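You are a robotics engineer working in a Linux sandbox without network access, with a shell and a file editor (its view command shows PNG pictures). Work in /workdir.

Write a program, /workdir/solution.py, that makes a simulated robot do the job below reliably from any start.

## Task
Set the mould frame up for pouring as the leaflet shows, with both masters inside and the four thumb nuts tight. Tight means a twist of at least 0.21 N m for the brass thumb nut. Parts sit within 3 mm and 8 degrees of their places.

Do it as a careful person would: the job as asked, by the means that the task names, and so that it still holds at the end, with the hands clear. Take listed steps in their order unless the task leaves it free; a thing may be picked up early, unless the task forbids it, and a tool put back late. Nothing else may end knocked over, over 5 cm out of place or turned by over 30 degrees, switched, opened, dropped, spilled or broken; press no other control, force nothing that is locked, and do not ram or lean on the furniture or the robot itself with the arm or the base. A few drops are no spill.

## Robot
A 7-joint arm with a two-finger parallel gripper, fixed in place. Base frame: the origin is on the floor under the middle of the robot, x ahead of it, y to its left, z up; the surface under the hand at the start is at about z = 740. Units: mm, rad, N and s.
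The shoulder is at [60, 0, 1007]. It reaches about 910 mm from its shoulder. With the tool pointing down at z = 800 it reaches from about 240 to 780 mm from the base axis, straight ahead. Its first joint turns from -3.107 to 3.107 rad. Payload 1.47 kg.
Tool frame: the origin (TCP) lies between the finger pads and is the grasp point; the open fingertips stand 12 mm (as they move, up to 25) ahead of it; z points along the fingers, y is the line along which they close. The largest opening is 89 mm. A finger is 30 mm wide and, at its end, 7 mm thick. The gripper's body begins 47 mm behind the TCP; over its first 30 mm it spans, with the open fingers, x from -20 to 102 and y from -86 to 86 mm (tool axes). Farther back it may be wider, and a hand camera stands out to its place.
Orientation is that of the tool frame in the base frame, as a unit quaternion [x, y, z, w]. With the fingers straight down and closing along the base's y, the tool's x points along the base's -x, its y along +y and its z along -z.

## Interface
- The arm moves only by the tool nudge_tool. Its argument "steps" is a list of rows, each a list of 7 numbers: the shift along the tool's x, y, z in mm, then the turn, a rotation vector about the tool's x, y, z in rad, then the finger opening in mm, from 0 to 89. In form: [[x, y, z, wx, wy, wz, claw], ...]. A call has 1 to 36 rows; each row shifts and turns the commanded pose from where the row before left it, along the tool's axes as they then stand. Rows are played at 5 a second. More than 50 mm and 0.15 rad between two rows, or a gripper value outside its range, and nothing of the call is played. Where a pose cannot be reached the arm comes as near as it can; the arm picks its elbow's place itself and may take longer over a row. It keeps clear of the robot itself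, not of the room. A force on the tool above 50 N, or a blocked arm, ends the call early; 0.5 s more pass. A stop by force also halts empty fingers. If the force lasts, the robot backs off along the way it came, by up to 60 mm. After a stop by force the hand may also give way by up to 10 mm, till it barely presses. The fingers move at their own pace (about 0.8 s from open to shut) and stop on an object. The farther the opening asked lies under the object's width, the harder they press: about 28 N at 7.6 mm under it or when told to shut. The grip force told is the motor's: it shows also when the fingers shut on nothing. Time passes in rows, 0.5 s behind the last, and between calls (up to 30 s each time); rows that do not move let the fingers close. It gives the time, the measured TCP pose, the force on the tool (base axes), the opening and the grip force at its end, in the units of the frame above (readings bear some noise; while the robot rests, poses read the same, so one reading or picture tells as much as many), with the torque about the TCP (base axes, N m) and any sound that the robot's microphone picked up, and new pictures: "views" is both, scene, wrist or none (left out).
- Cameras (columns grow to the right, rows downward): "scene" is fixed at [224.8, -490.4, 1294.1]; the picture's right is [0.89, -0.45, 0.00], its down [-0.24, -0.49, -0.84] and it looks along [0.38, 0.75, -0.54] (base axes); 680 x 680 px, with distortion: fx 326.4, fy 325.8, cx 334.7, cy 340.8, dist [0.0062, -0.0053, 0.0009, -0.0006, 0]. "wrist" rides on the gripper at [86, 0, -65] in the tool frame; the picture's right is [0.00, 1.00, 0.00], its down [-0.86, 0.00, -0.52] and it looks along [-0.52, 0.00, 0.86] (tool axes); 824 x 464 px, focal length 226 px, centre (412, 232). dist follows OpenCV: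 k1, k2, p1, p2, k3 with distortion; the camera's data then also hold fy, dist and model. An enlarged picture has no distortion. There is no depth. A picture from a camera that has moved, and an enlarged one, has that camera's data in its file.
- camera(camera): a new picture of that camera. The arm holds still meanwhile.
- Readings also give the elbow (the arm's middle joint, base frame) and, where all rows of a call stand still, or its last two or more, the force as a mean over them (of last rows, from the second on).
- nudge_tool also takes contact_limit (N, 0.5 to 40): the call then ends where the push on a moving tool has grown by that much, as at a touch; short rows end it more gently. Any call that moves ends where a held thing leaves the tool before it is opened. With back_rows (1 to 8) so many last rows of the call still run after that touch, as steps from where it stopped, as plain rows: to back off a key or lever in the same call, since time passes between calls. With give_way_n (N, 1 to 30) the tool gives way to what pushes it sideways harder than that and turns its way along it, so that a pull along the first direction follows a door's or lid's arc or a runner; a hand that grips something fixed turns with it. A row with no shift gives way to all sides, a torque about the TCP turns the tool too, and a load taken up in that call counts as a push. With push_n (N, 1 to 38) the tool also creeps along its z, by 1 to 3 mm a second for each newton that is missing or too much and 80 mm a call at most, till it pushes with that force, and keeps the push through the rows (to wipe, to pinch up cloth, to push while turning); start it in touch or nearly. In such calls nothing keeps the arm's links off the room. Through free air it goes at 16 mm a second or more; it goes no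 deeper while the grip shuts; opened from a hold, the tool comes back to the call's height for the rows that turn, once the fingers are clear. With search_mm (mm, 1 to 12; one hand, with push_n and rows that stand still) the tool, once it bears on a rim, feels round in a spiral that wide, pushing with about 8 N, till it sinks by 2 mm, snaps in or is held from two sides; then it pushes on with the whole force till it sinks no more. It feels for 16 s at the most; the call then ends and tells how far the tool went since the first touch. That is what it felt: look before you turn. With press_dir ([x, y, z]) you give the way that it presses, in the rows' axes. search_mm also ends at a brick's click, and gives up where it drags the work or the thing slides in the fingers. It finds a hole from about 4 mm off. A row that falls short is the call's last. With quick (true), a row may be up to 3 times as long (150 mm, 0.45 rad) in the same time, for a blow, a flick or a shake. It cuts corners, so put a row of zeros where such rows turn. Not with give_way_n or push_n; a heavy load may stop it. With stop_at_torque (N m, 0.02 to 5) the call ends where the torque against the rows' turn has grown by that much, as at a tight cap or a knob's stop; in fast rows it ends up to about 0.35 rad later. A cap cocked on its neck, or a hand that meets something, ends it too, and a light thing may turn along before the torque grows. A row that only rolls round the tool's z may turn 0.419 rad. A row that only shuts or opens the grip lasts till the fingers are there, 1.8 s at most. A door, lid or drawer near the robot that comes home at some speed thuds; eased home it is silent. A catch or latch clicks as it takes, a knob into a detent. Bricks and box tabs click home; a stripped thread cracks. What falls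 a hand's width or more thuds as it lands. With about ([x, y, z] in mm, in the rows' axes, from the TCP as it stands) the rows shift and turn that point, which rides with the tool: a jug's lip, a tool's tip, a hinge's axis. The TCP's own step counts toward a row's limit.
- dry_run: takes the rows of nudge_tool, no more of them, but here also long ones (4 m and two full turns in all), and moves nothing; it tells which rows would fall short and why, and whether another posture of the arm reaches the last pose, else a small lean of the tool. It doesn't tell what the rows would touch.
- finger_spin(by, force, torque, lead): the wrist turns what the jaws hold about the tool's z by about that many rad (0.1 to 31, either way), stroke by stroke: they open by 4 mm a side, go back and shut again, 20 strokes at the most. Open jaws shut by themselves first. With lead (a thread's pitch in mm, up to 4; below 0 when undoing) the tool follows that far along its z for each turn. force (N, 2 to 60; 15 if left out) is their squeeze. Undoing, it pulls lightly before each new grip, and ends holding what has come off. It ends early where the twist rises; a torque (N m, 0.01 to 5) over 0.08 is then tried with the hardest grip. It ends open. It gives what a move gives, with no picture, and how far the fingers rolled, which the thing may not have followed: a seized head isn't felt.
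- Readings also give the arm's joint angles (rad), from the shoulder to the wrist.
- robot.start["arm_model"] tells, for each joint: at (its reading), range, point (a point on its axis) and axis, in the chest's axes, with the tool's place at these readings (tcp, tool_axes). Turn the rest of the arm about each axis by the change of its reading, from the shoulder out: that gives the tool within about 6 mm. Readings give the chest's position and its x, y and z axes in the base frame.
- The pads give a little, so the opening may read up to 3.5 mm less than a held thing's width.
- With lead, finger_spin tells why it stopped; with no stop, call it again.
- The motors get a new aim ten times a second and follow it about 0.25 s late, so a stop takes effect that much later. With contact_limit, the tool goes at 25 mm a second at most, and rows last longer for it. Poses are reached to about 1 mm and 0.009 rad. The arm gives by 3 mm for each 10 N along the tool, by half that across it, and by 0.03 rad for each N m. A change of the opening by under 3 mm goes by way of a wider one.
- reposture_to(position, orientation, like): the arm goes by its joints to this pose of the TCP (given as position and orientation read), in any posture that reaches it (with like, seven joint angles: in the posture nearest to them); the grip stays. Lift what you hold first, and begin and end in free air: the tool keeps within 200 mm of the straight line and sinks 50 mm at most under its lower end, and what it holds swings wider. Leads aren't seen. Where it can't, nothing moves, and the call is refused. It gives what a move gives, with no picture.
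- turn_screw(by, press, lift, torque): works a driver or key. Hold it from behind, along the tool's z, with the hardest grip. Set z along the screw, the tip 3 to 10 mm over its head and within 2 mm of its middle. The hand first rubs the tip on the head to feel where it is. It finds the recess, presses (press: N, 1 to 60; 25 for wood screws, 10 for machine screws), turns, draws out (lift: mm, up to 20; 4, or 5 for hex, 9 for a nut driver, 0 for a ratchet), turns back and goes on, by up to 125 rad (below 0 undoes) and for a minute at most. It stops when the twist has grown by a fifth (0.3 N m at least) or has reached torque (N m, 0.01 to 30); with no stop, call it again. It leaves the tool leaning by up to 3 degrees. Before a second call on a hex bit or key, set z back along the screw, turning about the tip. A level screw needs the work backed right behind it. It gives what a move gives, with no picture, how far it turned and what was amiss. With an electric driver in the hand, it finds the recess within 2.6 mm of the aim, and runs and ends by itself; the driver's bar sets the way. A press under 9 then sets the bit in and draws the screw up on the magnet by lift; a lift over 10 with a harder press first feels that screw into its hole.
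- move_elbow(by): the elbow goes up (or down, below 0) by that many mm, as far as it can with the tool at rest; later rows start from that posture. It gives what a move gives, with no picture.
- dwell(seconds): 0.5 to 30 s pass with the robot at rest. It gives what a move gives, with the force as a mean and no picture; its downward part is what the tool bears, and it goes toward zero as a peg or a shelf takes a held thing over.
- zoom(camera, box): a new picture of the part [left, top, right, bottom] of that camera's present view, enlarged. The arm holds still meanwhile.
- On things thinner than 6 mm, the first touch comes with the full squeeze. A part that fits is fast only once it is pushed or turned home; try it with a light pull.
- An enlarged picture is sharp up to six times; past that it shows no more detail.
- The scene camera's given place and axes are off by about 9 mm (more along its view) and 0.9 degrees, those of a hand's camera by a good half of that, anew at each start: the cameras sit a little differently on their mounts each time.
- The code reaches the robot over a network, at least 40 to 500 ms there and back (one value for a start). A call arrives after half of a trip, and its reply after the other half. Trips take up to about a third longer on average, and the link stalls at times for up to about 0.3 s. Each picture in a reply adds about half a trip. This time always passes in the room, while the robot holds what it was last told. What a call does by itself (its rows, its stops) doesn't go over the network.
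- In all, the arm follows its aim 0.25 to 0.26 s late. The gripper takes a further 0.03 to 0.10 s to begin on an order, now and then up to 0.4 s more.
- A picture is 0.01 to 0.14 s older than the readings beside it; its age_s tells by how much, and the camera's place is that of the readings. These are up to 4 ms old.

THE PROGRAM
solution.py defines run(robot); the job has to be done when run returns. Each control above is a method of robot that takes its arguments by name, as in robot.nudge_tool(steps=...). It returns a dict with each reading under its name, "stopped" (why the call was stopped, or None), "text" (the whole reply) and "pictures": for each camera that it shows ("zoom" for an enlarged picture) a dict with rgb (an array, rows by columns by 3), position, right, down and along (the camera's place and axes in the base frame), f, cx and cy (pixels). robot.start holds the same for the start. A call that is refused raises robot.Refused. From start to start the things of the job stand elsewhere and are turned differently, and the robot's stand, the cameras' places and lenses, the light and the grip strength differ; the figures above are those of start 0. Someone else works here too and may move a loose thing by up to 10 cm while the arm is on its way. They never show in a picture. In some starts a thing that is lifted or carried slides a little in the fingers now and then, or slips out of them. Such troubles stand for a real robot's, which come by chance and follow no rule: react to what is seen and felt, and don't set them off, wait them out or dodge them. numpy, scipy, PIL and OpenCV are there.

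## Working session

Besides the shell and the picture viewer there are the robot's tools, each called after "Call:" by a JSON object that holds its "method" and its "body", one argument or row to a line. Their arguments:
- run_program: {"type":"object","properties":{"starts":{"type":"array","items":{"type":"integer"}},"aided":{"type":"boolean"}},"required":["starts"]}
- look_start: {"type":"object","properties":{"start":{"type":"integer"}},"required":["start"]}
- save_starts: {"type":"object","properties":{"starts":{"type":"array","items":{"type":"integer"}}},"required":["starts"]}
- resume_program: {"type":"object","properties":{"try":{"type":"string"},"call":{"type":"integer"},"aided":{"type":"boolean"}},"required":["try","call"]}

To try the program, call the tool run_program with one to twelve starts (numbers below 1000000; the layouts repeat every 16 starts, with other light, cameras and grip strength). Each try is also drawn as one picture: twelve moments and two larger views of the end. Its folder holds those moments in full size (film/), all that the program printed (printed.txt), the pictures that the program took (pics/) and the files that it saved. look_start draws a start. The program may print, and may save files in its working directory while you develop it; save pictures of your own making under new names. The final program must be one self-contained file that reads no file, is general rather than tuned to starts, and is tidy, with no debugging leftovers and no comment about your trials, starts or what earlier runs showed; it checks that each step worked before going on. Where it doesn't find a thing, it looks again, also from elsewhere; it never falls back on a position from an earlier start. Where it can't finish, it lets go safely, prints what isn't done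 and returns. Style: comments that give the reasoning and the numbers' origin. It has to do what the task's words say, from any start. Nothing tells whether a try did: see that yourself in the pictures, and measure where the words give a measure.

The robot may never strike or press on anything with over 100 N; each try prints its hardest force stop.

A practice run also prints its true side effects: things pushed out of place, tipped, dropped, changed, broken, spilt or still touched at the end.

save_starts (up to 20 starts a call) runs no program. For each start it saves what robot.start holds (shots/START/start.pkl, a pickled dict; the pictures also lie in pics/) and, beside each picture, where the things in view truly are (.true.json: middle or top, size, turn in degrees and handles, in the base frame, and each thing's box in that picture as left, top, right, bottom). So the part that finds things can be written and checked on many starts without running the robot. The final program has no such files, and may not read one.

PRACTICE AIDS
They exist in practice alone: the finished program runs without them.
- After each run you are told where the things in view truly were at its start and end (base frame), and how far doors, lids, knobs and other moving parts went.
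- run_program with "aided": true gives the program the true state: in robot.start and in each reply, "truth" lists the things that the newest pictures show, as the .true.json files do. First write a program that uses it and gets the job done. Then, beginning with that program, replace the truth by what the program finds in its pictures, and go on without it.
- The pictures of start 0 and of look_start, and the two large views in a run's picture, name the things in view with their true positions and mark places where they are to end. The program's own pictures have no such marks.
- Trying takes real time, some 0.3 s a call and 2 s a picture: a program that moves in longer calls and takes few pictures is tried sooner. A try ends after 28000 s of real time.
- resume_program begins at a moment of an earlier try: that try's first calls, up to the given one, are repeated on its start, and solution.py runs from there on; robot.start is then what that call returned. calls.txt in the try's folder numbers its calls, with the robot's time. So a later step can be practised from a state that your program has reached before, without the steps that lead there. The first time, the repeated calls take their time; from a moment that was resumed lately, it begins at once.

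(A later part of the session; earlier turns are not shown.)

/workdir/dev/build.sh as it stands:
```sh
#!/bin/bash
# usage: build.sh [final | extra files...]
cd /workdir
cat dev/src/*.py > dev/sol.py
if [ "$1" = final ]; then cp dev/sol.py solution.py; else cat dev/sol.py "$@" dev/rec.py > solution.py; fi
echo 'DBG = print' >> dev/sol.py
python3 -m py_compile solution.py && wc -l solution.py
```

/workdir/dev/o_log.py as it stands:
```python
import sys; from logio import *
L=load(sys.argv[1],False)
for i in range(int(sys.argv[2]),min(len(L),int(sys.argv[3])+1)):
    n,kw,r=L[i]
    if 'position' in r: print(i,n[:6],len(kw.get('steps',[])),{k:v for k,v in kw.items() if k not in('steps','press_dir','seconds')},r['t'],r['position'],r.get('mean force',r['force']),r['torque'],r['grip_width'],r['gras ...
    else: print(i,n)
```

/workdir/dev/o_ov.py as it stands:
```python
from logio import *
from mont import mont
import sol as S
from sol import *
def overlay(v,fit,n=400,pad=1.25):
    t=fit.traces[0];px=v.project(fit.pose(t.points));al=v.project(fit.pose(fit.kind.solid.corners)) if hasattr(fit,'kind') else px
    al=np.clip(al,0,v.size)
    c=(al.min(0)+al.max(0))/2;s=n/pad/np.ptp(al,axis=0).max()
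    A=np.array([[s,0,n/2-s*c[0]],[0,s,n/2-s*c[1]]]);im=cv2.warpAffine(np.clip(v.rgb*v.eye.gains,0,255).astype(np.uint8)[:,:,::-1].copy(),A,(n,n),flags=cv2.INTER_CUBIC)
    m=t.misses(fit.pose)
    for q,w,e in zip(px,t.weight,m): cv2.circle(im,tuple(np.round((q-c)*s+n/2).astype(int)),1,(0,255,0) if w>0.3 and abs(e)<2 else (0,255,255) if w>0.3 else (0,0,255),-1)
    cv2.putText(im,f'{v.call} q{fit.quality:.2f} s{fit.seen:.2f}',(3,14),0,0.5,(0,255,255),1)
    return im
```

```bash
cd /workdir && cat dev/src/i_work.py; cat dev/rec.py; cat dev/t_state.py; cat dev/tr.sh
```

```text
# ---------------------------------------------------------------------------------------------------------------------
# Picking up and fitting
# ---------------------------------------------------------------------------------------------------------------------

PITCH = 1.0  # the rods are M6
THREAD = 6.0  # how high over the plate a nut rests on the start of the thread
TIGHT = 0.3  # N m; the task asks for 0.21, and the wrist's reading has 0.02 of noise


class Seat:
    """A part's place in the mould frame. depth is how far the part sinks from its first possible touch till home."""

    def __init__(self, kind, spot, height, depth, yaw=0.0):
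        self.kind, self.pose, self.depth = kind, upright((*spot, height), yaw), depth
        self.part = None  # what has been put there
        self.tool = None  # the tool's pose, in the mould frame, that brings it home
        self.felt_home = False
        self.rolled = 0.0  # how far a nut has been spun
        self.done = False


def leaflet_steps():
    """The seats in the order of the leaflet's steps 2 to 9; the nuts go crosswise, to draw the plate down evenly."""
    return [*[Seat(KEY, hole, SEAT, 8) for hole in KEY_HOLES],
            Seat(ACORN, (24, 0), SEAT, 8), Seat(TOADSTOOL, (-22, 0), SEAT, 8),
            *[Seat(POST, rod, SEAT, ROD_TOP - SEAT) for rod in RODS],
            *[Seat(SHORT_WALL, (x, 0), SEAT, 60, np.pi / 2) for x in (-65, 65)],
            *[Seat(LONG_WALL, (0, y), SEAT, 60) for y in (-50, 50)],
            Seat(PLATE, (0, 0), PLATE_SEAT, ROD_TOP - PLATE_SEAT),
            *[Seat(NUT, RODS[i], PLATE_TOP, ROD_TOP - PLATE_TOP) for i in (0, 3, 1, 2)],
            Seat(FUNNEL, (0, 0), PLATE_TOP - 19, 19)]


def squared(hold, kind):
    """A part's pose in the tool frame once the flat pads have centred it and pressed it square."""
    axis = unit(hold.R[:, 2] * (1, 0, 1))
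    pose = hold.turned(np.cross(hold.R[:, 2], axis), hold(Z * kind.waist))
    if kind.period:
        pose = pose @ Pose(R=turn(Z * wrap(heading(pose.R[1]), np.pi / 2)))
    return Pose(pose.p * (1, 0, 1), pose.R)


def slant(load):
    """The tool's tilt at which the part in its fingers is upright."""
    return np.arctan2(load.pose.R[0, 2], -load.pose.R[2, 2])


class Fitter:
    """Does the job, seat by seat."""

    def __init__(self, robot):
        self.arm = Arm(robot)
        self.bench = Bench(self.arm)
        self.seats = leaflet_steps()

    def pick(self, part):
        """Takes the part and lifts it a little, after a last look from just above it."""
        arm, bench = self.arm, self.bench
        thing, tool, opening = bench.obstacles(part).grip_for(part)
        kind, grip, hand = thing.kind, thing.pose.inv() @ tool, Hand(opening)
        bench.come_over(tool, opening)
        arm.move(tool.shifted(Z * min(hand.raised(tool, thing.top + 8).p[2] - tool.p[2], arm.tool.p[2] - tool.p[2])), 25)
        twist = 0.04 * bool(kind.period or thing.pose.lean > 0.5)
        fit = bench.refit(thing, (2, 2, 0, 0, 0, twist), but=part)
        DBG(kind.name, thing.pose.p.round(), 'seen', (fit.pose.p - thing.pose.p).round(1), round(fit.quality, 2), round(fit.seen, 2), 'tilt', round(180 - grip.lean / DEG), round(180 - tool.lean / DEG), 'gap', bench.obstacles(part).gaps(hand, tool)[1:].min().round(1))
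        bench.loose.remove(part)  # from here on it is either in the hand or has to be looked for anew
        if fit.quality < kind.good:
            raise Trouble(f"the {kind.name} is not where it was")
        thing.pose = fit.pose
        tool = thing.pose @ grip
        if arm.move(tool, 5, contact_limit=4) and norm(arm.tool.p - tool.p) > 2.5:
            raise Trouble(f"the hand touched something on its way down to the {kind.name}")
        arm.settle(tool, 0.6, 0.7, 0.01, 2)
        arm.grip(kind.width - 9)
        DBG('   width', arm.width, arm.force.round(1), (arm.tool.p - tool.p).round(1), arm.reply['grasp_force'])
        if abs(arm.width - kind.width) > 3:
            arm.grip(opening)
            raise Trouble(f"the fingers did not close on the {kind.name}")
        thing.pose = squared(arm.tool.inv() @ thing.pose, kind)
        bench.load = thing
        arm.move(arm.tool.shifted(20 * Z), 7)
        bench.check_hold()

    def check_load(self):
        """Looks how the part sits in the fingers: as it was taken, or slid down."""
        load, arm = self.bench.load, self.arm
        held = Thing(load.kind, arm.tool @ load.pose)
        view = self.bench.eye.look(np.r_[held.surroundings, held.surroundings - 8 * Z])
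        self.bench.check_hold()
        guess = view.hand @ load.pose
        axes = np.column_stack([np.cross(view.hand.R[:, 1], guess.R[:, 2]), view.hand.R[:, 1], guess.R[:, 2]])
        pivot, roll = guess(Z * load.kind.waist), 0.003 * bool(load.kind.period)
        firm = Fit(load.kind, [view], guess, (0.5, 0.3, 0.2, 0.003, 0.005, roll), axes, pivot)
        slid = Fit(load.kind, [view], guess.shifted(-3 * Z), (0.7, 0.3, 4, 0.003, 0.02, roll), axes, pivot)
        # One picture tells the height only to about 1.4 mm, so a slide has to fit clearly better.
        fit = slid if slid.quality > firm.quality + 0.06 and abs(slid.pose.p[2] - guess.p[2]) > 1.4 else firm
        DBG('   hold', *[(axes.T @ (f.pose.p - guess.p)).round(2) for f in (firm, slid)], (turn_vector(slid.pose.R @ guess.R.T) @ axes * 1e3).round()[1], round(firm.quality, 2), round(slid.quality, 2), 'SLID' * (fit is slid))
        load.pose = view.hand.inv() @ fit.pose

    def let_go(self):
        """Opens the fingers just enough to clear the part, as there is little room in the mould."""
        part, self.bench.load = self.bench.load, None
        part.pose = self.arm.tool @ part.pose
        self.arm.grip(part.kind.width + 6)
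        return part

    def set_down(self):
        """Sets the part in the fingers down on a free spot, as nearly upright as its grip allows; returns it."""
        arm, bench, load, kind = self.arm, self.bench, self.bench.load, self.bench.load.kind
        hand, obstacles = Hand(kind.width + 6), bench.obstacles()
        places = [(cost, spot, bearing(spot) + yaw) for spot, cost in bench.free_spots(kind.radius)
                  for yaw in np.arange(0, 360, 30) * DEG]
        if kind is PLATE:  # on the table the fingers could not reach under it
            places += [(-9, thing.pose(Z * CRADLE.height), thing.pose.yaw + PLATE.across + yaw)
                       for thing in bench.loose if thing.kind is CRADLE for yaw in (0, np.pi)]

        def lowered(spot, yaw, rest):
            R = tool_axes(yaw, slant(load) - np.sign(slant(load)) * rest)
            return kind.resting(spot, R @ load.pose.R) @ load.pose.inv()

        for rest in (0, *kind.rests):
            choices = {}
            for cost, spot, yaw in places:
                tool = lowered(spot, yaw, rest)
                if tool(hand.corners)[:, 2].min() > TABLE - LAST_DROP - 2:
                    # What can't be stood up at once is best taken again with its top toward the robot.
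                    cost += 2 * (tool @ load.pose).R[:, 2] @ level(bearing(spot))
                    choices[hand.raised(tool, TABLE + 1)] = cost, spot, yaw
            tool, _ = obstacles.best_of([(tool, choice[0]) for tool, choice in choices.items()], hand, 0.5)
            if tool:
                break
        else:
            raise Trouble(f"there is no room to set the {kind.name} down")
        bench.travel(Hand(arm.width, load).raised(tool))
        self.check_load()
        tool = hand.raised(lowered(*choices[tool][1:], rest), TABLE)
        arm.move(tool.shifted(Z * 14), 20)
        if not arm.move(tool.shifted(Z * 3), 3, contact_limit=3):
            arm.settle(tool.shifted(Z * 3), 2, 1.5, 0.007, 3)
            arm.move(tool.shifted(-Z * 4), 1.2, contact_limit=2)
        DBG('   set down', round(rest / DEG), arm.tool(load.pose.p).round(1), (arm.tool.p - tool.p).round(1), bool(arm.reply['stopped']))
        bench.check_hold()
        part = self.let_go()
        if kind is not PLATE:
            part.pose = kind.resting(np.r_[part.middle[:2], TABLE], part.pose.R)
        for wall in ON_END:
            if kind is ON_END[wall]:
                part = part.recast(wall, np.roll(part.pose.R, 1, 1))
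        part.stray = True
        bench.loose.append(part)
        return part

    def fetch(self, kind):
        """Gets a part of this kind into a straight grip; only the funnel has room to go in from a slanting one."""
        bench = self.bench
        if not bench.load:
            parts = [thing for thing in bench.loose if thing.kind is kind]
            if not parts:
                raise Trouble(f"no {kind.name} is to be seen")
            # One that has dropped may be in the way; of the rest, the near ones make room for the far.
            self.pick(min(parts, key=lambda part: (not part.stray, norm(part.middle - SHOULDER))))
        for _ in range(6):
            if bench.load.kind is kind and abs(slant(bench.load)) < (1.1 if kind is FUNNEL else 0.1):
                return
            self.pick(self.set_down())
        raise Trouble(f"the {kind.name} can't be stood upright")

    def place(self, seat):
        """Brings the part in the fingers into its seat; a nut is left on the start of its thread."""
        arm, bench, load, kind = self.arm, self.bench, self.bench.load, seat.kind
        tools = [bench.base.pose @ seat.pose @ upright(Z * 3, yaw) @ load.pose.inv() for yaw in turns_of(kind)]
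        if kind is NUT:  # the strokes that spin it need the wrist far from its stops
            tools = [tool for tool in tools if 0.5 < roll_and_swing(tool)[0] < 1.4]
        tool, _ = bench.obstacles().best_of([(tool, 0) for tool in tools], Hand(kind.width + 6))
        if tool is None:
            raise Trouble(f"the hand has no room to fit the {kind.name}")
        spot = bench.base.pose.inv() @ tool.shifted(-Z * 3) @ load.pose
        bench.travel(Hand(arm.width, load).raised(tool))
        view = bench.check_base()
        self.check_load()
        goal = bench.base.pose @ spot @ load.pose.inv()
        if kind is NUT:  # the mould is followed by its plate by now, which has 1 mm of play on the rods
            fit = Fit(ROD_TIP, [view], bench.base.pose @ spot, (0.8, 0.8, 0, 0, 0, 0))
            DBG('   rod', (fit.pose.p - bench.base.pose(spot.p)).round(2), round(fit.quality, 2), round(fit.seen, 2))
            goal = goal.shifted((fit.pose.p - bench.base.pose(spot.p)) * (fit.quality > 0.6))
        self.touch_down(goal, seat.depth)
        if kind is NUT:
            self.start_nut(goal)
            seat.felt_home, seat.rolled, bench.load = False, 0.0, None
        else:  # one that slipped out just now may well have dropped into place
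            self.find_hole(goal, seat.depth)
            seat.felt_home = self.push_home(goal)
            self.let_go()
        seat.part, seat.tool, load.pose = load, bench.base.pose.inv() @ goal, bench.base.pose @ spot
        bench.fitted.append(load)

    def short_of(self, goal):
        """Where the foot of the part in the fingers is, from where the goal puts it."""
        foot = self.bench.load.pose.p
        return self.arm.tool(foot) - goal(foot)

    def sidestep(self, goal, k):
        """Slides the part, under a light push, to the k-th point of a spiral that covers the ground evenly.

        The base is loose and slides at 3 to 5 N, so the robot's own search, which pushes with 8 N, would drag it.
        """
        tool = self.arm.tool
        shift = (level(2.4 * k) * 0.33 * np.sqrt(k) - self.short_of(goal)) * (1, 1, 0)
        self.arm.play([tool.shifted(shift * s) for s in (0.35, 0.7, 1)], push_n=2.5, press_dir=(-tool.R[2]).tolist())

    def ease(self):
        """Pushes lightly and gives way sideways, so that a chamfer can lead the part in."""
        tool = self.arm.tool
        self.arm.play([tool] * 8, push_n=4, give_way_n=1, press_dir=(-tool.R[2]).tolist())

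    def touch_down(self, goal, rim):
        """Lowers the part till it lands on the rim of its place, rim mm over the goal, or has just passed that."""
        arm = self.arm
        arm.move(goal.shifted(Z * (rim + 15)), 20)
        if self.bench.holds() and not arm.move(goal.shifted(Z * (rim + 3)), 3, contact_limit=4):
            arm.settle(goal.shifted(Z * (rim + 3)), 0.5, 1, 0.007, 3, point=self.bench.load.pose.p)
            arm.move(arm.tool.shifted(-7 * Z), 1.2, contact_limit=3)
        DBG('   first', self.short_of(goal).round(1))

    def find_hole(self, goal, rim):
        """Feels round on the rim till the part sinks in; 30 steps reach 1.8 mm out, twice what the aim is ever off."""
        for k in range(30):
            if self.short_of(goal)[2] < rim - 1.7 or not self.bench.holds():
                DBG('   touch', k, self.short_of(goal).round(1))
                return
            self.sidestep(goal, k)
        DBG('   touch', self.short_of(goal).round(1))
        raise Trouble(f"the {self.bench.load.kind.name} finds no way into its place")

    def push_home(self, goal):
        """Pushes the part down, working it loose where it catches; tells if it got all the way.

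        One that has slid in the fingers is home sooner, so a no still has to be checked.
        """
        arm = self.arm
        for k in range(9):
            if not self.bench.holds():
                break
            if k > 1 and k % 2:
                self.sidestep(goal, k - 3)
            elif k > 1:
                self.ease()
            height = self.short_of(goal)[2]
            arm.move(arm.tool.shifted(-Z * (height - 0.2)), 4 if height > 12 else 1.5, contact_limit=8)
            DBG('   down', self.short_of(goal).round(1), arm.force.round(), bool(arm.reply['stopped']))
            if self.short_of(goal)[2] < 1 + 0.1 * k:
                return self.bench.holds()
        return False

    def start_nut(self, goal):
        """Works the nut over the rod's chamfered tip; from there it slides down to the start of the thread."""
        for k in range(0, 40, 3):
            self.bench.check_hold()
            self.ease()
            DBG('   eased', self.short_of(goal).round(1), self.arm.force.round(1))
            if self.short_of(goal)[2] < THREAD + 3.5:  # on the chamfer it stands 4.4 mm and more above the thread
                self.ease()
                DBG('   eased', self.short_of(goal).round(1), self.arm.force.round(1), round((np.pi - self.arm.tool.lean) * 1e3))
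                self.bench.check_hold()
                if self.short_of(goal)[2] < THREAD - 2.5:  # it has gone down beside the rod
                    break
                return
            self.sidestep(goal, k)
        raise Trouble("the thumb nut has not gone on its rod")

    def tighten(self, seat):
        """Spins the nut down its thread till the twist is reached. That takes three calls; more mean that it slips."""
        arm, bench = self.arm, self.bench
        if norm(arm.tool.p - bench.base.pose(seat.tool.p)) > 15:
            bench.travel(Hand(NUT.width + 12).raised(bench.base.pose @ seat.tool), NUT.width + 12)
            bench.check_base()
            arm.move((bench.base.pose @ seat.tool).shifted(Z * self.thread_left(seat)), 4, contact_limit=4)
        for torque in (TIGHT,) * 4 + (TIGHT - 0.05,) * 2:
            why = arm.call("finger_spin", by=31, lead=PITCH, torque=torque)
            arm.claw = arm.width
            seat.rolled += arm.reply["fingers rolled"]
            DBG('   spun', round(seat.rolled, 1), arm.reply['strokes'], (arm.tool.p - bench.base.pose(seat.tool.p)).round(1), np.round(arm.reply['joint angles'], 1), why)
            if why and "torque asked" in why:
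                seat.felt_home = self.thread_left(seat) < 1
                return
            height = bench.base.pose(seat.tool.p)[2] + self.thread_left(seat)
            arm.move(Pose(np.r_[arm.tool.p[:2], height], tool_axes(arm.tool.yaw)))
            arm.unwind(-1, -0.7)
            arm.lift_elbow()
        raise Trouble("the thumb nut does not come tight")

    @staticmethod
    def thread_left(seat):
        return max(0, THREAD - PITCH * seat.rolled / (2 * np.pi))

    def feel_top(self, part):
        """Presses lightly on a fitted part with the fingertips; tells how much higher it stands than it should."""
        arm, kind, hand = self.arm, part.kind, Hand(part.kind.straddle)
        top = part.pose(Z * (kind.height + tip_reach(kind.straddle)))
        tool, _ = self.bench.obstacles(part).best_of(
            [(Pose(top, tool_axes(part.pose.yaw + kind.across + yaw)), 0) for yaw in turns_of(kind)], hand)
        if tool is None:
            raise Trouble(f"the hand has no room to feel the {kind.name}")
        self.bench.travel(hand.raised(tool, CRUISE + 20), kind.straddle)
        if not arm.move(tool.shifted(Z * 6), 4, contact_limit=4):
            arm.move(tool.shifted(-Z * 5), 1.2, contact_limit=4)
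        DBG('   felt top', (arm.tool.p - top).round(1), arm.force.round(1), bool(arm.reply['stopped']))
        return arm.tool.p[2] - top[2]

    def check_seated(self, seat):
        """Looks, and in doubt feels, whether the part is all the way down; if not, it is taken out again."""
        bench, part, kind = self.bench, seat.part, seat.kind
        view = bench.check_base(bench.look_down_on(bench.base.pose(Z * 50), 190, 85))
        cant = 0.02 * (kind is PLATE)
        fit = bench.refit(part, (0.6, 0.6, 3 if seat.felt_home else 6, cant, cant, 0.02 * bool(kind.period)), view)
        seen, high = fit.quality > kind.good, (fit.pose(kind.solid.corners) - part.pose(kind.solid.corners))[:, 2].max()
        DBG('   sits', (fit.pose.p - part.pose.p).round(2), round(high, 1), round(fit.quality, 2), round(fit.seen, 2))
        # The picture tells the height of the plate's corners to 0.5 mm, but that of a small part only to 2 mm.
        if kind is PLATE:
            home = seen and high < 1.3
        elif seen and seat.felt_home and high < 3.5:
            home = True
        else:
            high = self.feel_top(part) if seen or seat.felt_home else -np.inf
            home = abs(high) < 2
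        if home:
            return
        if kind is not NUT:  # a nut that is tight too high up can't be pulled off
            seat.part = None
            bench.fitted.remove(part)
            if seen and high > 0:
                part.pose = upright(fit.pose.p, fit.pose.yaw) if kind is PLATE else part.pose.shifted(Z * high)
                bench.loose.append(part)
                self.pick(part)
        raise Trouble(f"the {kind.name} does not sit in its place")

    def recover(self, afresh):
        """After a trouble: a part that is still held gets another try, unless afresh; else all is looked for anew."""
        if afresh and self.bench.holds():
            self.set_down()
        if not self.bench.holds():
            self.bench.load = None
            self.bench.survey()
            DUMP(self)

    def fill(self, seat, attempts=7):
        for attempt in range(attempts):
            try:
                if attempt or not self.bench.loose:
                    self.recover(afresh=attempt % 3 == 0)
                if not seat.part:
                    self.fetch(seat.kind)
                    self.place(seat)
                if seat.kind is NUT and not seat.felt_home:
                    self.tighten(seat)
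                self.check_seated(seat)
                seat.done = True
                DUMP(self)
                return
            except Trouble:
                DBG('TROUBLE', _sys.exc_info()[1], '|', (self.arm.reply['stopped'] or '')[:40], self.arm.width)
                if attempt == attempts - 1:
                    raise

    def work(self):
        if not any(self.bench.study_base(self.bench.find_base()) for _ in range(3)):
            raise Trouble("the camera could not be calibrated on the mould frame")
        for seat in self.seats:
            self.fill(seat)

    def stand_clear(self):
        """Puts down what is still held, and lifts the hand well away from the mould."""
        bench = self.bench
        if bench.holds():
            self.set_down()
        if bench.leaflet:
            bench.load = None
            bench.rise()
            bench.park()


def run(robot):
    fitter = Fitter(robot)
    for phase in (fitter.work, fitter.stand_clear):
        try:
            phase()
        except Trouble as trouble:
            print(f"Stopped: {trouble}.")
    left = [seat.kind.name for seat in fitter.seats if not seat.done]
    print("Not fitted: " + ", ".join(left) + "." if left else "The mould frame is set up for pouring.")

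# ---- development recorder (not part of the final program) ----
import pickle as _pk, traceback as _tb, sys as _sys
class _Rec:
    def __init__(s, robot):
        s._r = robot; s.start = robot.start; s.Refused = robot.Refused
        s._f = open('log.pkl', 'wb'); s._n = 0
        if 'scene' not in (s.start.get('pictures') or {}):
            s.start = dict(robot.dwell(seconds=0.5)); s.start['pictures'] = robot.camera(camera='wrist')['pictures']; s._n = 2
        s._put('start', {}, s.start)
    def _put(s, name, kw, r):
        q = dict(r)
        q['pictures'] = {k: {**{a: b for a, b in v.items() if a != 'rgb'}, 'jpg': cv2.imencode('.jpg', v['rgb'][:, :, ::-1], [cv2.IMWRITE_JPEG_QUALITY, 96, cv2.IMWRITE_JPEG_SAMPLING_FACTOR, cv2.IMWRITE_JPEG_SAMPLING_FACTOR_444])[1]} for k, v in (r.get('pictures') or {}).items()}
        _pk.dump((name, kw, q), s._f); s._f.flush()
    def __getattr__(s, name):
        def call(**kw):
            r = getattr(s._r, name)(**kw); s._n += 1; s._put(name, kw, r); return r
        return call
_R = []
def DBG(*a, **k): print(f'{_R[0]._n:4d}' if _R else '', *a, **k)
def DUMP(w):
    b = w.bench; e = b.eye; done = [i for i, s in enumerate(w.seats) if s.done]
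    _pk.dump((e.mount.p,e.mount.R,b.base.pose.p,b.base.pose.yaw,b.leaflet.pose.p,b.leaflet.pose.yaw,e.gains,[(t.kind.name,t.pose.p,t.pose.R) for t in b.loose],[(t.kind.name,t.pose.p,t.pose.R) for t in b.fitted],e.offset,done),open(f'state{_R[0]._n}.pkl' if done else 'cal.pkl','wb'))
    DBG('state', len(done), 't', w.arm.reply['t'])
def EXAMINED(b, kind, views, spot, half, things):
    names = {id(v): n for n, v in globals().items() if isinstance(v, Kind)}
    _pk.dump(dict(kind=names[id(kind)], calls=[v.call for v in views], spot=spot, half=half, things=[(names[id(t.kind)], t.pose.p, t.pose.R) for t in things]), open(f'exam{_R[0]._n}.pkl', 'wb'))
_look = Eye.look
def _look2(s, *a, **k):
    v = _look(s, *a, **k); v.call = _R[0]._n; return v
Eye.look = _look2
_fit = Fit.__init__; _ff = []
def _fit2(s, kind, views, guess, spread, axes=np.eye(3), pivot=None, hiders=(), shifts=None):
    import sys
    _fit(s, kind, views, guess, spread, axes, pivot, hiders, shifts)
    names = {id(v): n for n, v in globals().items() if isinstance(v, Kind)}; names.update({id(v.solid): n for n, v in globals().items() if isinstance(v, Kind)})
    if not _ff: _ff.append(open('fits.pkl', 'wb'))
    _pk.dump(dict(by=sys._getframe(1).f_code.co_name, kind=names.get(id(kind)), calls=[getattr(v, 'call', 0) for v in views], guess=(guess.p, guess.R), spread=spread, axes=axes, pivot=pivot,
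                  hiders=[(names.get(id(h)), p.p, p.R) for h, p in hiders], shifts=shifts, pose=(s.pose.p, s.pose.R), quality=s.quality, seen=s.seen), _ff[0]); _ff[0].flush()
Fit.__init__ = _fit2
_run = run
def run(robot):
    import sys
    np.set_printoptions(suppress=True, linewidth=200)
    out = sys.stdout; sys.stdout = open('out.txt', 'w', buffering=1)
    try: _R.append(_Rec(robot)); _run(_R[0])
    except Exception: _tb.print_exc(file=sys.stdout); print(_tb.format_exc()[-150:], file=out)
    finally: sys.stdout = out; print(*[l for l in open('out.txt') if l.startswith(('Stopped', 'The mould'))], sum('TROUBLE' in l for l in open('out.txt')), 'troubles')
def dump(b, name='cal.pkl'):
    import pickle; e=b.eye
    pickle.dump((e.mount.p,e.mount.R,b.base.pose.p,b.base.pose.yaw,b.leaflet.pose.p,b.leaflet.pose.yaw,e.gains,[(t.kind.name,t.pose.p,t.pose.R) for t in b.loose],[(t.kind.name,t.pose.p,t.pose.R) for t in b.fitted],e.offset),open(name,'wb'))
def restore(b, name):
    import pickle; c=pickle.load(open('/workdir/runs/'+name,'rb')); K={k.name:k for k in globals().values() if isinstance(k,Kind)}
    b.eye.mount=Pose(c[0],c[1]); b.base=Thing(BASE,upright(c[2],c[3])); b.leaflet=Thing(LEAFLET,upright(c[4],c[5])); b.eye.gains=c[6]
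    b.loose,b.fitted=[[Thing(K[n],Pose(p,R)) for n,p,R in l] for l in c[7:9]]
    b.stood=[t.pose.p for t in b.loose]+[b.leaflet.pose((-250,s,0)) for s in (-300,300)]
    if len(c)>9: b.eye.offsets=[c[9]]*30
def brief(arm):
    r=arm.reply
    return ' | '.join(l for l in r['text'].split('\n') if not l.startswith(('chest','elbow','joint','orient','grasp_f')))
def carry_on(robot, name):
    import pickle
    w=Fitter(robot); restore(w.bench,name); c=pickle.load(open('/workdir/runs/'+name,'rb'))
    for i in (c[10] if len(c)>10 else []): w.seats[i].done=True
    return w
def finish(w, n=99):
    for seat in [s for s in w.seats if not s.done][:n]: w.fill(seat)
#!/bin/bash
# tr.sh run [start] [before] [maxlines]
for d in $(printf "/workdir/runs/%03d_start" $1)${2:-*}; do
echo "== ${d##*start}"; grep -E '^ *[0-9]+ ' $d/out.txt | grep -v -E '^ *[0-9]* (state|rack)' | grep --no-group-separator -B${3:-0} -E 'TROUBLE|SLID|felt top|examined|lost|relaxed|lacks \[.[a-z]' | head -${4:-25} | cut -c1-150; done
```

```bash
cd /workdir && dev/build.sh
```

```text
1959 solution.py
```

Call:
{"method": "run_program", "body": {
  "starts": [30,35,39,32,34]
}}

```text
start 30: the program ran to its end; ended at 28 s after 27 calls; force stops 0; side effects: none; picture: runs/028_start30/film.png
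truly, at the start (base frame, mm): mould frame base middle [479.0, 371.0, 788.0], turned -50.0 degrees; toadstool master middle [393.0, 282.0, 762.0], turned -177.0 degrees; acorn master middle [556.0, 97.0, 762.0], turned -68.0 degrees; blue register key middle [325.0, 380.0, 751.0], turned -141.0 degrees; blue register key middle [767.0, 123.0, 751.0], turned -33.0 degrees; blue register key middle [340.0, 300.0, 751.0], turned -169.0 degrees; slotted corner post middle [265.0, 354.0, 770.0], turned -92.0 degrees; slotted corner post middle [198.0, 478.0, 770.0], turned -95.0 degrees; slotted corner post middle [125.0, 502.0, 770.0], turned -66.0 degrees; slotted corner post middle [455.0, 235.0, 770.0], turned -113.0 degrees; short acrylic wall middle [559.0, 211.0, 778.0], turned -51.0 degrees; short acrylic wall middle [588.0, 235.0, 778.0], turned -51.0 degrees; long acrylic wall middle [617.0, 258.0, 778.0], turned -51.0 degrees; long acrylic wall middle [646.0, 281.0, 778.0], turned -51.0 degrees; teal top plate middle [324.0, 515.0, 758.0], turned -40.0 degrees; orange pouring cone middle [425.0, 740.0, 765.0], turned 163.0 degrees
truly, at the end (base frame, mm): mould frame base middle [479.0, 371.0, 788.0], turned -50.0 degrees; toadstool master middle [393.0, 282.0, 762.0], turned -177.0 degrees; acorn master middle [556.0, 97.0, 762.0], turned -68.0 degrees; blue register key middle [325.0, 380.0, 751.0], turned -141.0 degrees; blue register key middle [340.0, 300.0, 751.0], turned -169.0 degrees; slotted corner post middle [265.0, 354.0, 770.0], turned -92.0 degrees; slotted corner post middle [198.0, 478.0, 770.0], turned -95.0 degrees; slotted corner post middle [125.0, 502.0, 770.0], turned -66.0 degrees; slotted corner post middle [455.0, 235.0,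 770.0], turned -113.0 degrees; short acrylic wall middle [559.0, 211.0, 778.0], turned -51.0 degrees; short acrylic wall middle [588.0, 235.0, 778.0], turned -51.0 degrees; long acrylic wall middle [617.0, 258.0, 778.0], turned -51.0 degrees; long acrylic wall middle [646.0, 281.0, 778.0], turned -51.0 degrees; teal top plate middle [324.0, 515.0, 758.0], turned -40.0 degrees; orange pouring cone middle [425.0, 740.0, 765.0], turned 163.0 degrees; brass thumb nut middle [666.0, 86.0, 747.0], turned 76.0 degrees
Stopped: the arm fell short of a pose.
 0 troubles

start 35: the program ran to its end; ended at 1489 s after 639 calls; force stops 0; side effects: none; picture: runs/028_start35/film.png
truly, at the start (base frame, mm): mould frame base middle [302.0, 344.0, 788.0], turned -50.0 degrees; toadstool master middle [102.0, 416.0, 762.0], turned -153.0 degrees; acorn master middle [156.0, 307.0, 762.0], turned 102.0 degrees; blue register key middle [344.0, 124.0, 751.0], turned 124.0 degrees; blue register key middle [395.0, 138.0, 751.0], turned -138.0 degrees; blue register key middle [531.0, 91.0, 751.0], turned -154.0 degrees; blue register key middle [592.0, 235.0, 751.0], turned -22.0 degrees; slotted corner post middle [161.0, 381.0, 770.0], turned -19.0 degrees; slotted corner post middle [87.0, 620.0, 770.0], turned 138.0 degrees; slotted corner post middle [36.0, 484.0, 770.0], turned -26.0 degrees; slotted corner post middle [246.0, 245.0, 770.0], turned -143.0 degrees; short acrylic wall middle [427.0, 196.0, 778.0], turned -45.0 degrees; short acrylic wall middle [453.0, 222.0, 778.0], turned -45.0 degrees; long acrylic wall middle [479.0, 248.0, 778.0], turned -45.0 degrees; long acrylic wall middle [505.0, 275.0, 778.0], turned -45.0 degrees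; teal top plate middle [168.0, 528.0, 758.0], turned -35.0 degrees
truly, at the end (base frame, mm): mould frame base middle [300.0, 344.0, 788.0], turned -50.0 degrees; toadstool master middle [287.0, 362.0, 779.0], turned -153.0 degrees; acorn master middle [317.0, 326.0, 779.0], turned 71.0 degrees; blue register key middle [252.0, 356.0, 768.0], turned 124.0 degrees; blue register key middle [298.0, 394.0, 768.0], turned -139.0 degrees; blue register key middle [303.0, 295.0, 768.0], turned -115.0 degrees; blue register key middle [349.0, 332.0, 768.0], turned 8.0 degrees; slotted corner post middle [297.0, 426.0, 787.0], turned -140.0 degrees; slotted corner post middle [381.0, 326.0, 787.0], turned 40.0 degrees; slotted corner post middle [304.0, 262.0, 787.0], turned -51.0 degrees; slotted corner post middle [221.0, 362.0, 787.0], turned -140.0 degrees; short acrylic wall middle [259.0, 394.0, 787.0], turned 40.0 degrees; short acrylic wall middle [342.0, 295.0, 787.0], turned 40.0 degrees; long acrylic wall middle [262.0, 313.0, 787.0], turned 130.0 degrees; long acrylic wall middle [339.0, 376.0, 787.0], turned 130.0 degrees; teal top plate middle [301.0, 344.0, 821.0], turned -50.0 degrees
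The mould frame is set up for pouring.
 1 troubles

start 39: the program ran to its end; ended at 1478 s after 645 calls; force stops 0; side effects: none; picture: runs/028_start39/film.png
truly, at the start (base frame, mm): mould frame base middle [329.0, 408.0, 788.0], turned -47.0 degrees; toadstool master middle [502.0, 199.0, 762.0], turned -106.0 degrees; acorn master middle [53.0, 594.0, 762.0], turned -144.0 degrees; blue register key middle [522.0, 143.0, 751.0], turned -82.0 degrees; blue register key middle [639.0, 347.0, 751.0], turned 162.0 degrees; blue register key middle [417.0, 152.0, 751.0], turned -102.0 degrees; blue register key middle [302.0, 266.0, 751.0], turned -22.0 degrees; slotted corner post middle [166.0, 380.0, 770.0], turned 38.0 degrees; slotted corner post middle [208.0, 792.0, 770.0], turned 13.0 degrees; slotted corner post middle [338.0, 213.0, 770.0], turned 10.0 degrees; slotted corner post middle [21.0, 523.0, 770.0], turned 52.0 degrees; short acrylic wall middle [427.0, 267.0, 778.0], turned -45.0 degrees; short acrylic wall middle [453.0, 293.0, 778.0], turned -45.0 degrees; long acrylic wall middle [479.0, 319.0, 778.0], turned -45.0 degrees; long acrylic wall middle [505.0, 345.0, 778.0], turned -45.0 degrees; teal top plate middle [186.0, 553.0, 758.0], turned -49.0 degrees
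truly, at the end (base frame, mm): mould frame base middle [328.0, 408.0, 788.0], turned -47.0 degrees; toadstool master middle [313.0, 425.0, 779.0], turned 27.0 degrees; acorn master middle [344.0, 391.0, 779.0], turned 127.0 degrees; blue register key middle [334.0, 358.0, 768.0], turned 42.0 degrees; blue register key middle [378.0, 399.0, 768.0], turned -154.0 degrees; blue register key middle [323.0, 458.0, 768.0], turned -48.0 degrees; blue register key middle [279.0, 417.0, 768.0], turned -90.0 degrees; slotted corner post middle [319.0, 490.0, 787.0], turned -49.0 degrees; slotted corner post middle [408.0, 395.0, 787.0], turned 44.0 degrees; slotted corner post middle [247.0, 422.0, 787.0], turned 43.0 degrees; slotted corner post middle [336.0, 327.0, 787.0], turned 44.0 degrees; short acrylic wall middle [283.0, 456.0, 787.0], turned 43.0 degrees; short acrylic wall middle [372.0, 361.0, 787.0], turned 43.0 degrees; long acrylic wall middle [291.0, 375.0, 787.0], turned 133.0 degrees; long acrylic wall middle [364.0, 443.0, 787.0], turned 133.0 degrees; teal top plate middle [329.0, 408.0, 821.0], turned -47.0 degrees
The mould frame is set up for pouring.
 1 troubles

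start 32: the program ran to its end; ended at 1472 s after 668 calls; force stops 0; side effects: none; picture: runs/028_start32/film.png
truly, at the start (base frame, mm): mould frame base middle [435.0, 274.0, 788.0], turned -53.0 degrees; toadstool master middle [262.0, 209.0, 762.0], turned -45.0 degrees; acorn master middle [318.0, 188.0, 762.0], turned 17.0 degrees; blue register key middle [219.0, 302.0, 751.0], turned -161.0 degrees; blue register key middle [789.0, 85.0, 751.0], turned 173.0 degrees; blue register key middle [384.0, 116.0, 751.0], turned -151.0 degrees; blue register key middle [675.0, 112.0, 751.0], turned -26.0 degrees; slotted corner post middle [299.0, 251.0, 770.0], turned 47.0 degrees; slotted corner post middle [180.0, 354.0, 770.0], turned 156.0 degrees; slotted corner post middle [234.0, 508.0, 770.0], turned 26.0 degrees; slotted corner post middle [364.0, 160.0, 770.0], turned 47.0 degrees; short acrylic wall middle [516.0, 116.0, 778.0], turned -49.0 degrees; short acrylic wall middle [543.0, 140.0, 778.0], turned -49.0 degrees; long acrylic wall middle [571.0, 165.0, 778.0], turned -49.0 degrees; long acrylic wall middle [599.0, 189.0, 778.0], turned -49.0 degrees; teal top plate middle [300.0, 409.0, 758.0], turned -45.0 degrees
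truly, at the end (base frame, mm): mould frame base middle [435.0, 274.0, 788.0], turned -53.0 degrees; toadstool master middle [420.0, 292.0, 779.0], turned 4.0 degrees; acorn master middle [448.0, 255.0, 779.0], turned -70.0 degrees; blue register key middle [387.0, 289.0, 768.0], turned 117.0 degrees; blue register key middle [483.0, 260.0, 768.0], turned 171.0 degrees; blue register key middle [435.0, 325.0, 768.0], turned -4.0 degrees; blue register key middle [435.0, 224.0, 768.0], turned 92.0 degrees; slotted corner post middle [436.0, 357.0, 787.0], turned 127.0 degrees; slotted corner post middle [434.0, 192.0, 787.0], turned 128.0 degrees; slotted corner post middle [514.0, 252.0, 787.0], turned -142.0 degrees; slotted corner post middle [355.0, 296.0, 787.0], turned 35.0 degrees; short acrylic wall middle [396.0, 326.0, 787.0], turned 37.0 degrees; short acrylic wall middle [474.0, 222.0, 787.0], turned 37.0 degrees; long acrylic wall middle [394.0, 243.0, 787.0], turned -53.0 degrees; long acrylic wall middle [475.0, 305.0, 787.0], turned -53.0 degrees; teal top plate middle [435.0, 274.0, 821.0], turned -53.0 degrees
The mould frame is set up for pouring.
 1 troubles

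start 34: the program ran to its end; ended at 3324 s after 1947 calls; force stops 0; side effects: frame post on the floor; picture: runs/028_start34/film.png
truly, at the start (base frame, mm): mould frame base middle [448.0, -69.0, 788.0], turned -92.0 degrees; toadstool master middle [299.0, -168.0, 762.0], turned 58.0 degrees; acorn master middle [324.0, -9.0, 762.0], turned 31.0 degrees; blue register key middle [346.0, -95.0, 751.0], turned 174.0 degrees; blue register key middle [423.0, -200.0, 751.0], turned -178.0 degrees; blue register key middle [308.0, -109.0, 751.0], turned 99.0 degrees; blue register key middle [547.0, -435.0, 751.0], turned -128.0 degrees; slotted corner post middle [525.0, 238.0, 770.0], turned -177.0 degrees; slotted corner post middle [300.0, -69.0, 770.0], turned -120.0 degrees; slotted corner post middle [291.0, -242.0, 770.0], turned -126.0 degrees; slotted corner post middle [300.0, 267.0, 770.0], turned 91.0 degrees; short acrylic wall middle [402.0, -284.0, 778.0], turned -85.0 degrees; short acrylic wall middle [438.0, -280.0, 778.0], turned -85.0 degrees; long acrylic wall middle [475.0, -277.0, 778.0], turned -85.0 degrees; long acrylic wall middle [512.0, -273.0, 778.0], turned -85.0 degrees; teal top plate middle [399.0, 134.0, 758.0], turned -95.0 degrees
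truly, at the end (base frame, mm): mould frame base middle [448.0, -68.0, 788.0], turned -91.0 degrees; toadstool master middle [448.0, -46.0, 779.0], turned 47.0 degrees; acorn master middle [447.0, -92.0, 779.0], turned -10.0 degrees; slotted corner post middle [396.0, -132.0, 787.0], turned -179.0 degrees; slotted corner post middle [497.0, -134.0, 787.0], turned 90.0 degrees; slotted corner post middle [499.0, -4.0, 787.0], turned -2.0 degrees; short acrylic wall middle [449.0, -3.0, 787.0], turned -1.0 degrees; short acrylic wall middle [447.0, -133.0, 787.0], turned -1.0 degrees; long acrylic wall middle [397.0, -66.0, 787.0], turned -91.0 degrees; long acrylic wall middle [498.0, -69.0, 787.0], turned -91.0 degrees; teal top plate middle [447.0, -68.0, 821.0], turned -91.0 degrees; orange pouring cone middle [649.0, 198.0, 765.0], turned 45.0 degrees; brass thumb nut middle [499.0, -4.0, 832.0], turned 139.0 degrees; brass thumb nut middle [496.0, -134.0, 832.0], turned 6.0 degrees; brass thumb nut middle [399.0, -2.0, 831.0], turned -85.0 degrees; brass thumb nut middle [607.0, -368.0, 747.0], turned -83.0 degrees
Stopped: no thumb nut is to be seen.
 14 troubles
```

```bash
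cd /workdir; dev/tr.sh 28 '*' 0 70; cd dev; python3 o_log.py 028_start30 18 28 | cut -c1-260
```

```text
== 30
== 32
 198 TROUBLE the acorn master is not where it was |  38.9
 228    examined acorn master [316. 218. 740.] (array([315.5, 218.5, 762.9]), 2, 0.95, 0.91)
== 34
 183    hold [-1.75  0.2  -0.18] [ 0.16  0.12 -3.21] -6.0 0.44 0.89 SLID
 233 TROUBLE the arm was stopped on its way: stopped in row 5: the held thing left the tool; the commanded pose is now the measured one | stopped in r
 263    examined corner post [ 285. -113.  740.] (array([ 283.6, -130.8,  750.8]), 90, 0.61, 1.0)
 309 TROUBLE the arm was stopped on its way: stopped in row 5: the held thing left the tool; the commanded pose is now the measured one | stopped in r
 327 survey lacks ['corner post'] 16
 344 survey lacks ['corner post'] 16
 366    examined corner post [ 302. -424.  740.] None
 379    examined corner post [ 442. -613.  740.] None
 394    examined corner post [370. 164. 740.] None
 398 TROUBLE the corner post is not where it was |  35.9
 429    examined corner post [ 294. -236.  740.] (array([ 291.3, -241.5,  769.9]), 180, 0.61, 1.0)
 429 survey lacks ['corner post'] 16
 445 survey lacks ['corner post'] 16
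 469    examined corner post [ 293. -237.  740.] None
 489    examined corner post [370. 164. 740.] None
 569 TROUBLE no corner post is to be seen |  28.5
 587 survey lacks ['corner post'] 13
 604 survey lacks ['corner post'] 13
 611    relaxed [-0.281, -0.094, -0.079, 1.944, 0.248, 1.229, -1.365] None
 621    examined corner post [405. -22. 740.] None
 633    examined corner post [ 405. -115.  740.] None
 645    examined corner post [375. -70. 740.] None
 670    examined corner post [367. 110. 740.] None
 670 TROUBLE no corner post is to be seen |  88.6
 688 survey lacks ['corner post'] 13
 704 survey lacks ['corner post'] 13
 716    examined corner post [370. 164. 740.] None
 728    examined corner post [367. 113. 740.] None
 740    examined corner post [396. 133. 740.] None
 753    examined corner post [405. -22. 740.] None
 766    examined corner post [ 405. -115.  740.] None
 774 TROUBLE no corner post is to be seen |  88.6
 792 survey lacks ['corner post'] 13
 808 survey lacks ['corner post'] 13
 842    examined corner post [405. -22. 740.] (array([400.3,  -3. , 787.7]), 1, 0.64, 0.58)
 893 TROUBLE the corner post finds no way into its place |  22.0
1142 TROUBLE the arm was stopped on its way: stopped in row 3: the held thing left the tool; the commanded pose is now the measured one | stopped in r
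1173    examined thumb nut [ 601. -365.  740.] (array([ 606.2, -367.7,  749.7]), 43, 0.22, 1.0)
1173 survey lacks ['thumb nut'] 4
1202    examined thumb nut [ 601. -365.  740.] (array([ 608.5, -370.2,  751.3]), 137, 0.36, 1.0)
1202 survey lacks ['thumb nut'] 4
1214    examined thumb nut [ 608. -368.  740.] None
1226    examined thumb nut [ 682. -368.  740.] None
1238    examined thumb nut [ 578. -413.  740.] (array([ 606.8, -368. ,  751.1]), 59, 0.16, 1.0)
1250    examined thumb nut [ 545. -314.  740.] (array([ 601.5, -366.3,  752. ]), 93, 0.26, 0.84)
1262    examined thumb nut [ 545. -266.  740.] None
1262 TROUBLE no thumb nut is to be seen |  88.7
1292    examined thumb nut [ 601. -365.  740.] (array([ 603.8, -364.8,  753. ]), 106, 0.33, 1.0)
1292 survey lacks ['thumb nut'] 4
1320    examined thumb nut [ 602. -366.  740.] (array([ 605.5, -368. ,  748.2]), 29, 0.36, 1.0)
1320 survey lacks ['thumb nut'] 4
1332    examined thumb nut [ 608. -368.  740.] None
1346    relaxed [-0.637, -0.229, -0.005, 2.129, -0.094, 0.991, 0.351] None
1349    examined thumb nut [ 509. -379.  740.] None
1361    examined thumb nut [ 545. -338.  740.] (array([ 601.6, -367.5,  752.5]), 97, 0.25, 1.0)
1373    examined thumb nut [ 587. -401.  740.] (array([ 607.8, -366.8,  752.4]), 99, 0.21, 1.0)
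1385    examined thumb nut [ 521. -293.  740.] None
1397    examined thumb nut [ 545. -266.  740.] None
1397 TROUBLE no thumb nut is to be seen |  88.7
1428    examined thumb nut [ 601. -365.  740.] (array([ 606.8, -370.3,  751.1]), 87, 0.3, 1.0)
1428 survey lacks ['thumb nut'] 4
1457    examined thumb nut [ 601. -366.  740.] None
1457 survey lacks ['thumb nut'] 4
1469    examined thumb nut [ 608. -368.  740.] (array([ 608.2, -366.8,  751.5]), 96, 0.26, 1.0)
1484    relaxed [-0.588, -0.229, -0.056, 2.128, -0.106, 0.995, 0.353] None
1487    examined thumb nut [ 510. -378.  740.] None
1499    examined thumb nut [ 545. -338.  740.] (array([ 595.6, -365.9,  753.3]), 79, 0.12, 1.0)
1511    examined thumb nut [ 521. -293.  740.] None
1523    examined thumb nut [ 545. -269.  740.] None
1535    examined thumb nut [ 521. -227.  740.] None
== 35
 619 TROUBLE the arm fell short of a pose |  39.6
== 39
 626 TROUBLE the arm fell short of a pose |  39.2Traceback (most recent call last):
  File "/workdir/dev/o_log.py", line 2, in <module>
    L=load(sys.argv[1],False)
  File "/workdir/dev/logio.py", line 8, in load
    f=open(rundir(n)+'/log.pkl','rb');L=[]
           ~~~~~~^^^
  File "/workdir/dev/logio.py", line 6, in rundir
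    return sorted(glob.glob(f"/workdir/runs/{int(n[0]):03d}_"+(f"start{n[1]}" if len(n)>1 else "*")))[0]
           ~~~~~~~~~~~~~~~~~~~~~~~~~~~~~~~~~~~~~~~~~~~~~~~~~~~~~~~~~~~~~~~~~~~~~~~~~~~~~~~~~~~~~~~~~~^^^
IndexError: list index out of range
```

```bash
cd /workdir/dev; cat logio.py o_log.py o_pic.py fitio.py; python3 o_log.py 28_30 18 28 | cut -c1-260
```

```text
import pickle,cv2,glob,numpy as np
from scipy.spatial.transform import Rotation as Rot
np.set_printoptions(precision=2,suppress=True,linewidth=200)
def rundir(n):
    n=str(n).split("_")
    return sorted(glob.glob(f"/workdir/runs/{int(n[0]):03d}_"+(f"start{n[1]}" if len(n)>1 else "*")))[0]
def load(n,decode=True):
    f=open(rundir(n)+'/log.pkl','rb');L=[]
    while True:
        try: e=pickle.load(f)
        except (EOFError,pickle.UnpicklingError): break
        if decode:
            for v in e[2].get('pictures',{}).values(): dec(v)
        L.append(e)
    return L
def dec(v):
    if 'rgb' not in v: v['rgb']=cv2.imdecode(v['jpg'],1)[:,:,::-1].copy()
    return v
def views(run,S,decode=True):
    """rebuild Views from a log with module S; returns eye, list of (kind, View, index), log"""
    L=load(run,decode)
    class Rb: start=L[0][2]
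    dec(L[0][2]['pictures']['wrist'])
    arm=S.Arm(Rb);eye=S.Eye(arm);V=[]
    for i,(n,kw,r) in enumerate(L[1:],1):
        if 'position' in r: arm.note(r)
        for k,p in r.get('pictures',{}).items():
            if k=='wrist' or kw.get('camera')=='wrist':
                if 'rgb' not in p: p['rgb']=L[0][2]['pictures']['wrist']['rgb']
                v=eye.view(p);v.kind=k;v.call=i;v.truth=r.get('truth');v.jpg=p['jpg'];V.append(v)
    return eye,V,L
def full(v):
    v.rgb=cv2.imdecode(v.jpg,1)[:,:,::-1].copy();return v
def bgr(v): return v.rgb[:,:,::-1].copy()
def calib(run,eye,S):
    import os
    f=rundir(run)+'/cal.pkl'
    c=pickle.load(open(f,'rb')) if os.path.exists(f) else pickle.load(open('/workdir/dev/cal8.pkl','rb'))[int(run.split('_')[1])]
    eye.mount=S.Pose(c[0],c[1]);eye.gains=c[6]
    return S.upright(c[2],c[3]),S.upright(c[4],c[5])
import sys; from logio import *
L=load(sys.argv[1],False)
for i in range(int(sys.argv[2]),min(len(L),int(sys.argv[3])+1)):
    n,kw,r=L[i]
    if 'position' in r: print(i,n[:6],len(kw.get('steps',[])),{k:v for k,v in kw.items() if k not in('steps','press_dir','seconds')},r['t'],r['position'],r.get('mean force',r['force']),r['torque'],r['grip_width'],r['grasp_force'],(r['stopped'] or '')[:60],[l for l in r['text'].split('\n') if 'sound' in l or 'hear' in l] or '')
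    else: print(i,n)
import sys; from logio import *; from mont import mont
ims=[]
for a in sys.argv[3:]:
    run,idx=a.split(':'); L=load(run,False)
    for i in map(int,idx.split(',')):
        while not L[i][2].get('pictures'): i-=1
        p=list(L[i][2]['pictures'].values())[-1]; im=cv2.imdecode(p['jpg'],1); im=cv2.resize(im,(824,464),interpolation=cv2.INTER_AREA); cv2.putText(im,f'{run}:{i}',(5,22),0,0.8,(0,255,255),2); ims.append(im)
mont(ims,'/tmp/m.png',int(sys.argv[1]),float(sys.argv[2]))
from o_ov import *
class Run:
    def __init__(s,run):
        s.eye,V,s.L=views(run,S,False); s.base,s.leaf=calib(run,s.eye,S); s.D={v.call:v for v in V}; s.F=[]
        f=open(rundir(run)+'/fits.pkl','rb')
        while True:
            try: s.F.append(pickle.load(f))
            except EOFError: break
    def view(s,c):
        v=s.D[c]
        if not getattr(v,'isfull',0): full(v); v.isfull=1
        return v
    def fit(s,r,**o):
        a=dict(kind=getattr(S,r['kind']),views=[s.view(c) for c in r['calls']],guess=Pose(*r['guess']),spread=r['spread'],axes=r['axes'],pivot=r['pivot'],hiders=[(getattr(S,n).solid,Pose(p,R)) for n,p,R in r['hiders']],shifts=r['shifts']); a.update(o)
        return S.Fit(**a)
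    def at(s,c,by=None): return [r for r in s.F if r['calls']==[c] and (by is None or r['by']==by)]
if __name__=='__main__':
    import sys; ims=[]
    for a in sys.argv[3:]:
        run,idx=a.split(':'); R=Run(run)
        for i in idx.split(','):
            c,_,k=i.partition('.'); r=R.at(int(c))[int(k or 0)]; f=R.fit(r); print(a[:5],i,r['by'],r['kind'],f.pose.p-r['guess'][0],round(f.quality,2),'was',r['pose'][0]-r['guess'][0],round(r['quality'],2))
            ims.append(overlay(R.view(int(c)),f,int(sys.argv[2]),1.1))
    mont(ims,'/tmp/m.png',int(sys.argv[1]))
18 dwell 0 {} 16.3 [453.7, 403.4, 886.7] [-0.15, 0.02, 0.03] [0.01, -0.01, -0.01] 88.9 0.1  
19 zoom
20 nudge_ 7 {} 18.7 [434.0, 333.2, 887.5] [-0.3, -0.2, 0.3] [0.02, 0.01, -0.02] 88.9 0.0  
21 move_e 0 {'by': 150} 20.1 [434.3, 333.4, 887.3] [-0.5, -0.2, 0.8] [0.02, -0.03, 0.0] 88.9 0.0  
22 dwell 0 {} 21.2 [434.5, 333.4, 887.2] [0.0, 0.21, 0.11] [0.01, 0.0, -0.01] 88.9 0.0  
23 zoom
24 nudge_ 8 {} 23.6 [447.3, 342.6, 887.9] [0.1, -0.1, 0.3] [0.01, 0.02, 0.02] 88.9 0.0  
25 dwell 0 {} 24.7 [447.5, 342.8, 887.7] [-0.1, -0.06, 0.09] [-0.02, -0.01, 0.0] 88.9 0.1  
26 zoom
27 nudge_ 12 {} 27.8 [448.4, 393.6, 890.0] [0.0, -0.5, -0.1] [-0.04, -0.06, 0.01] 88.9 0.1  
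```

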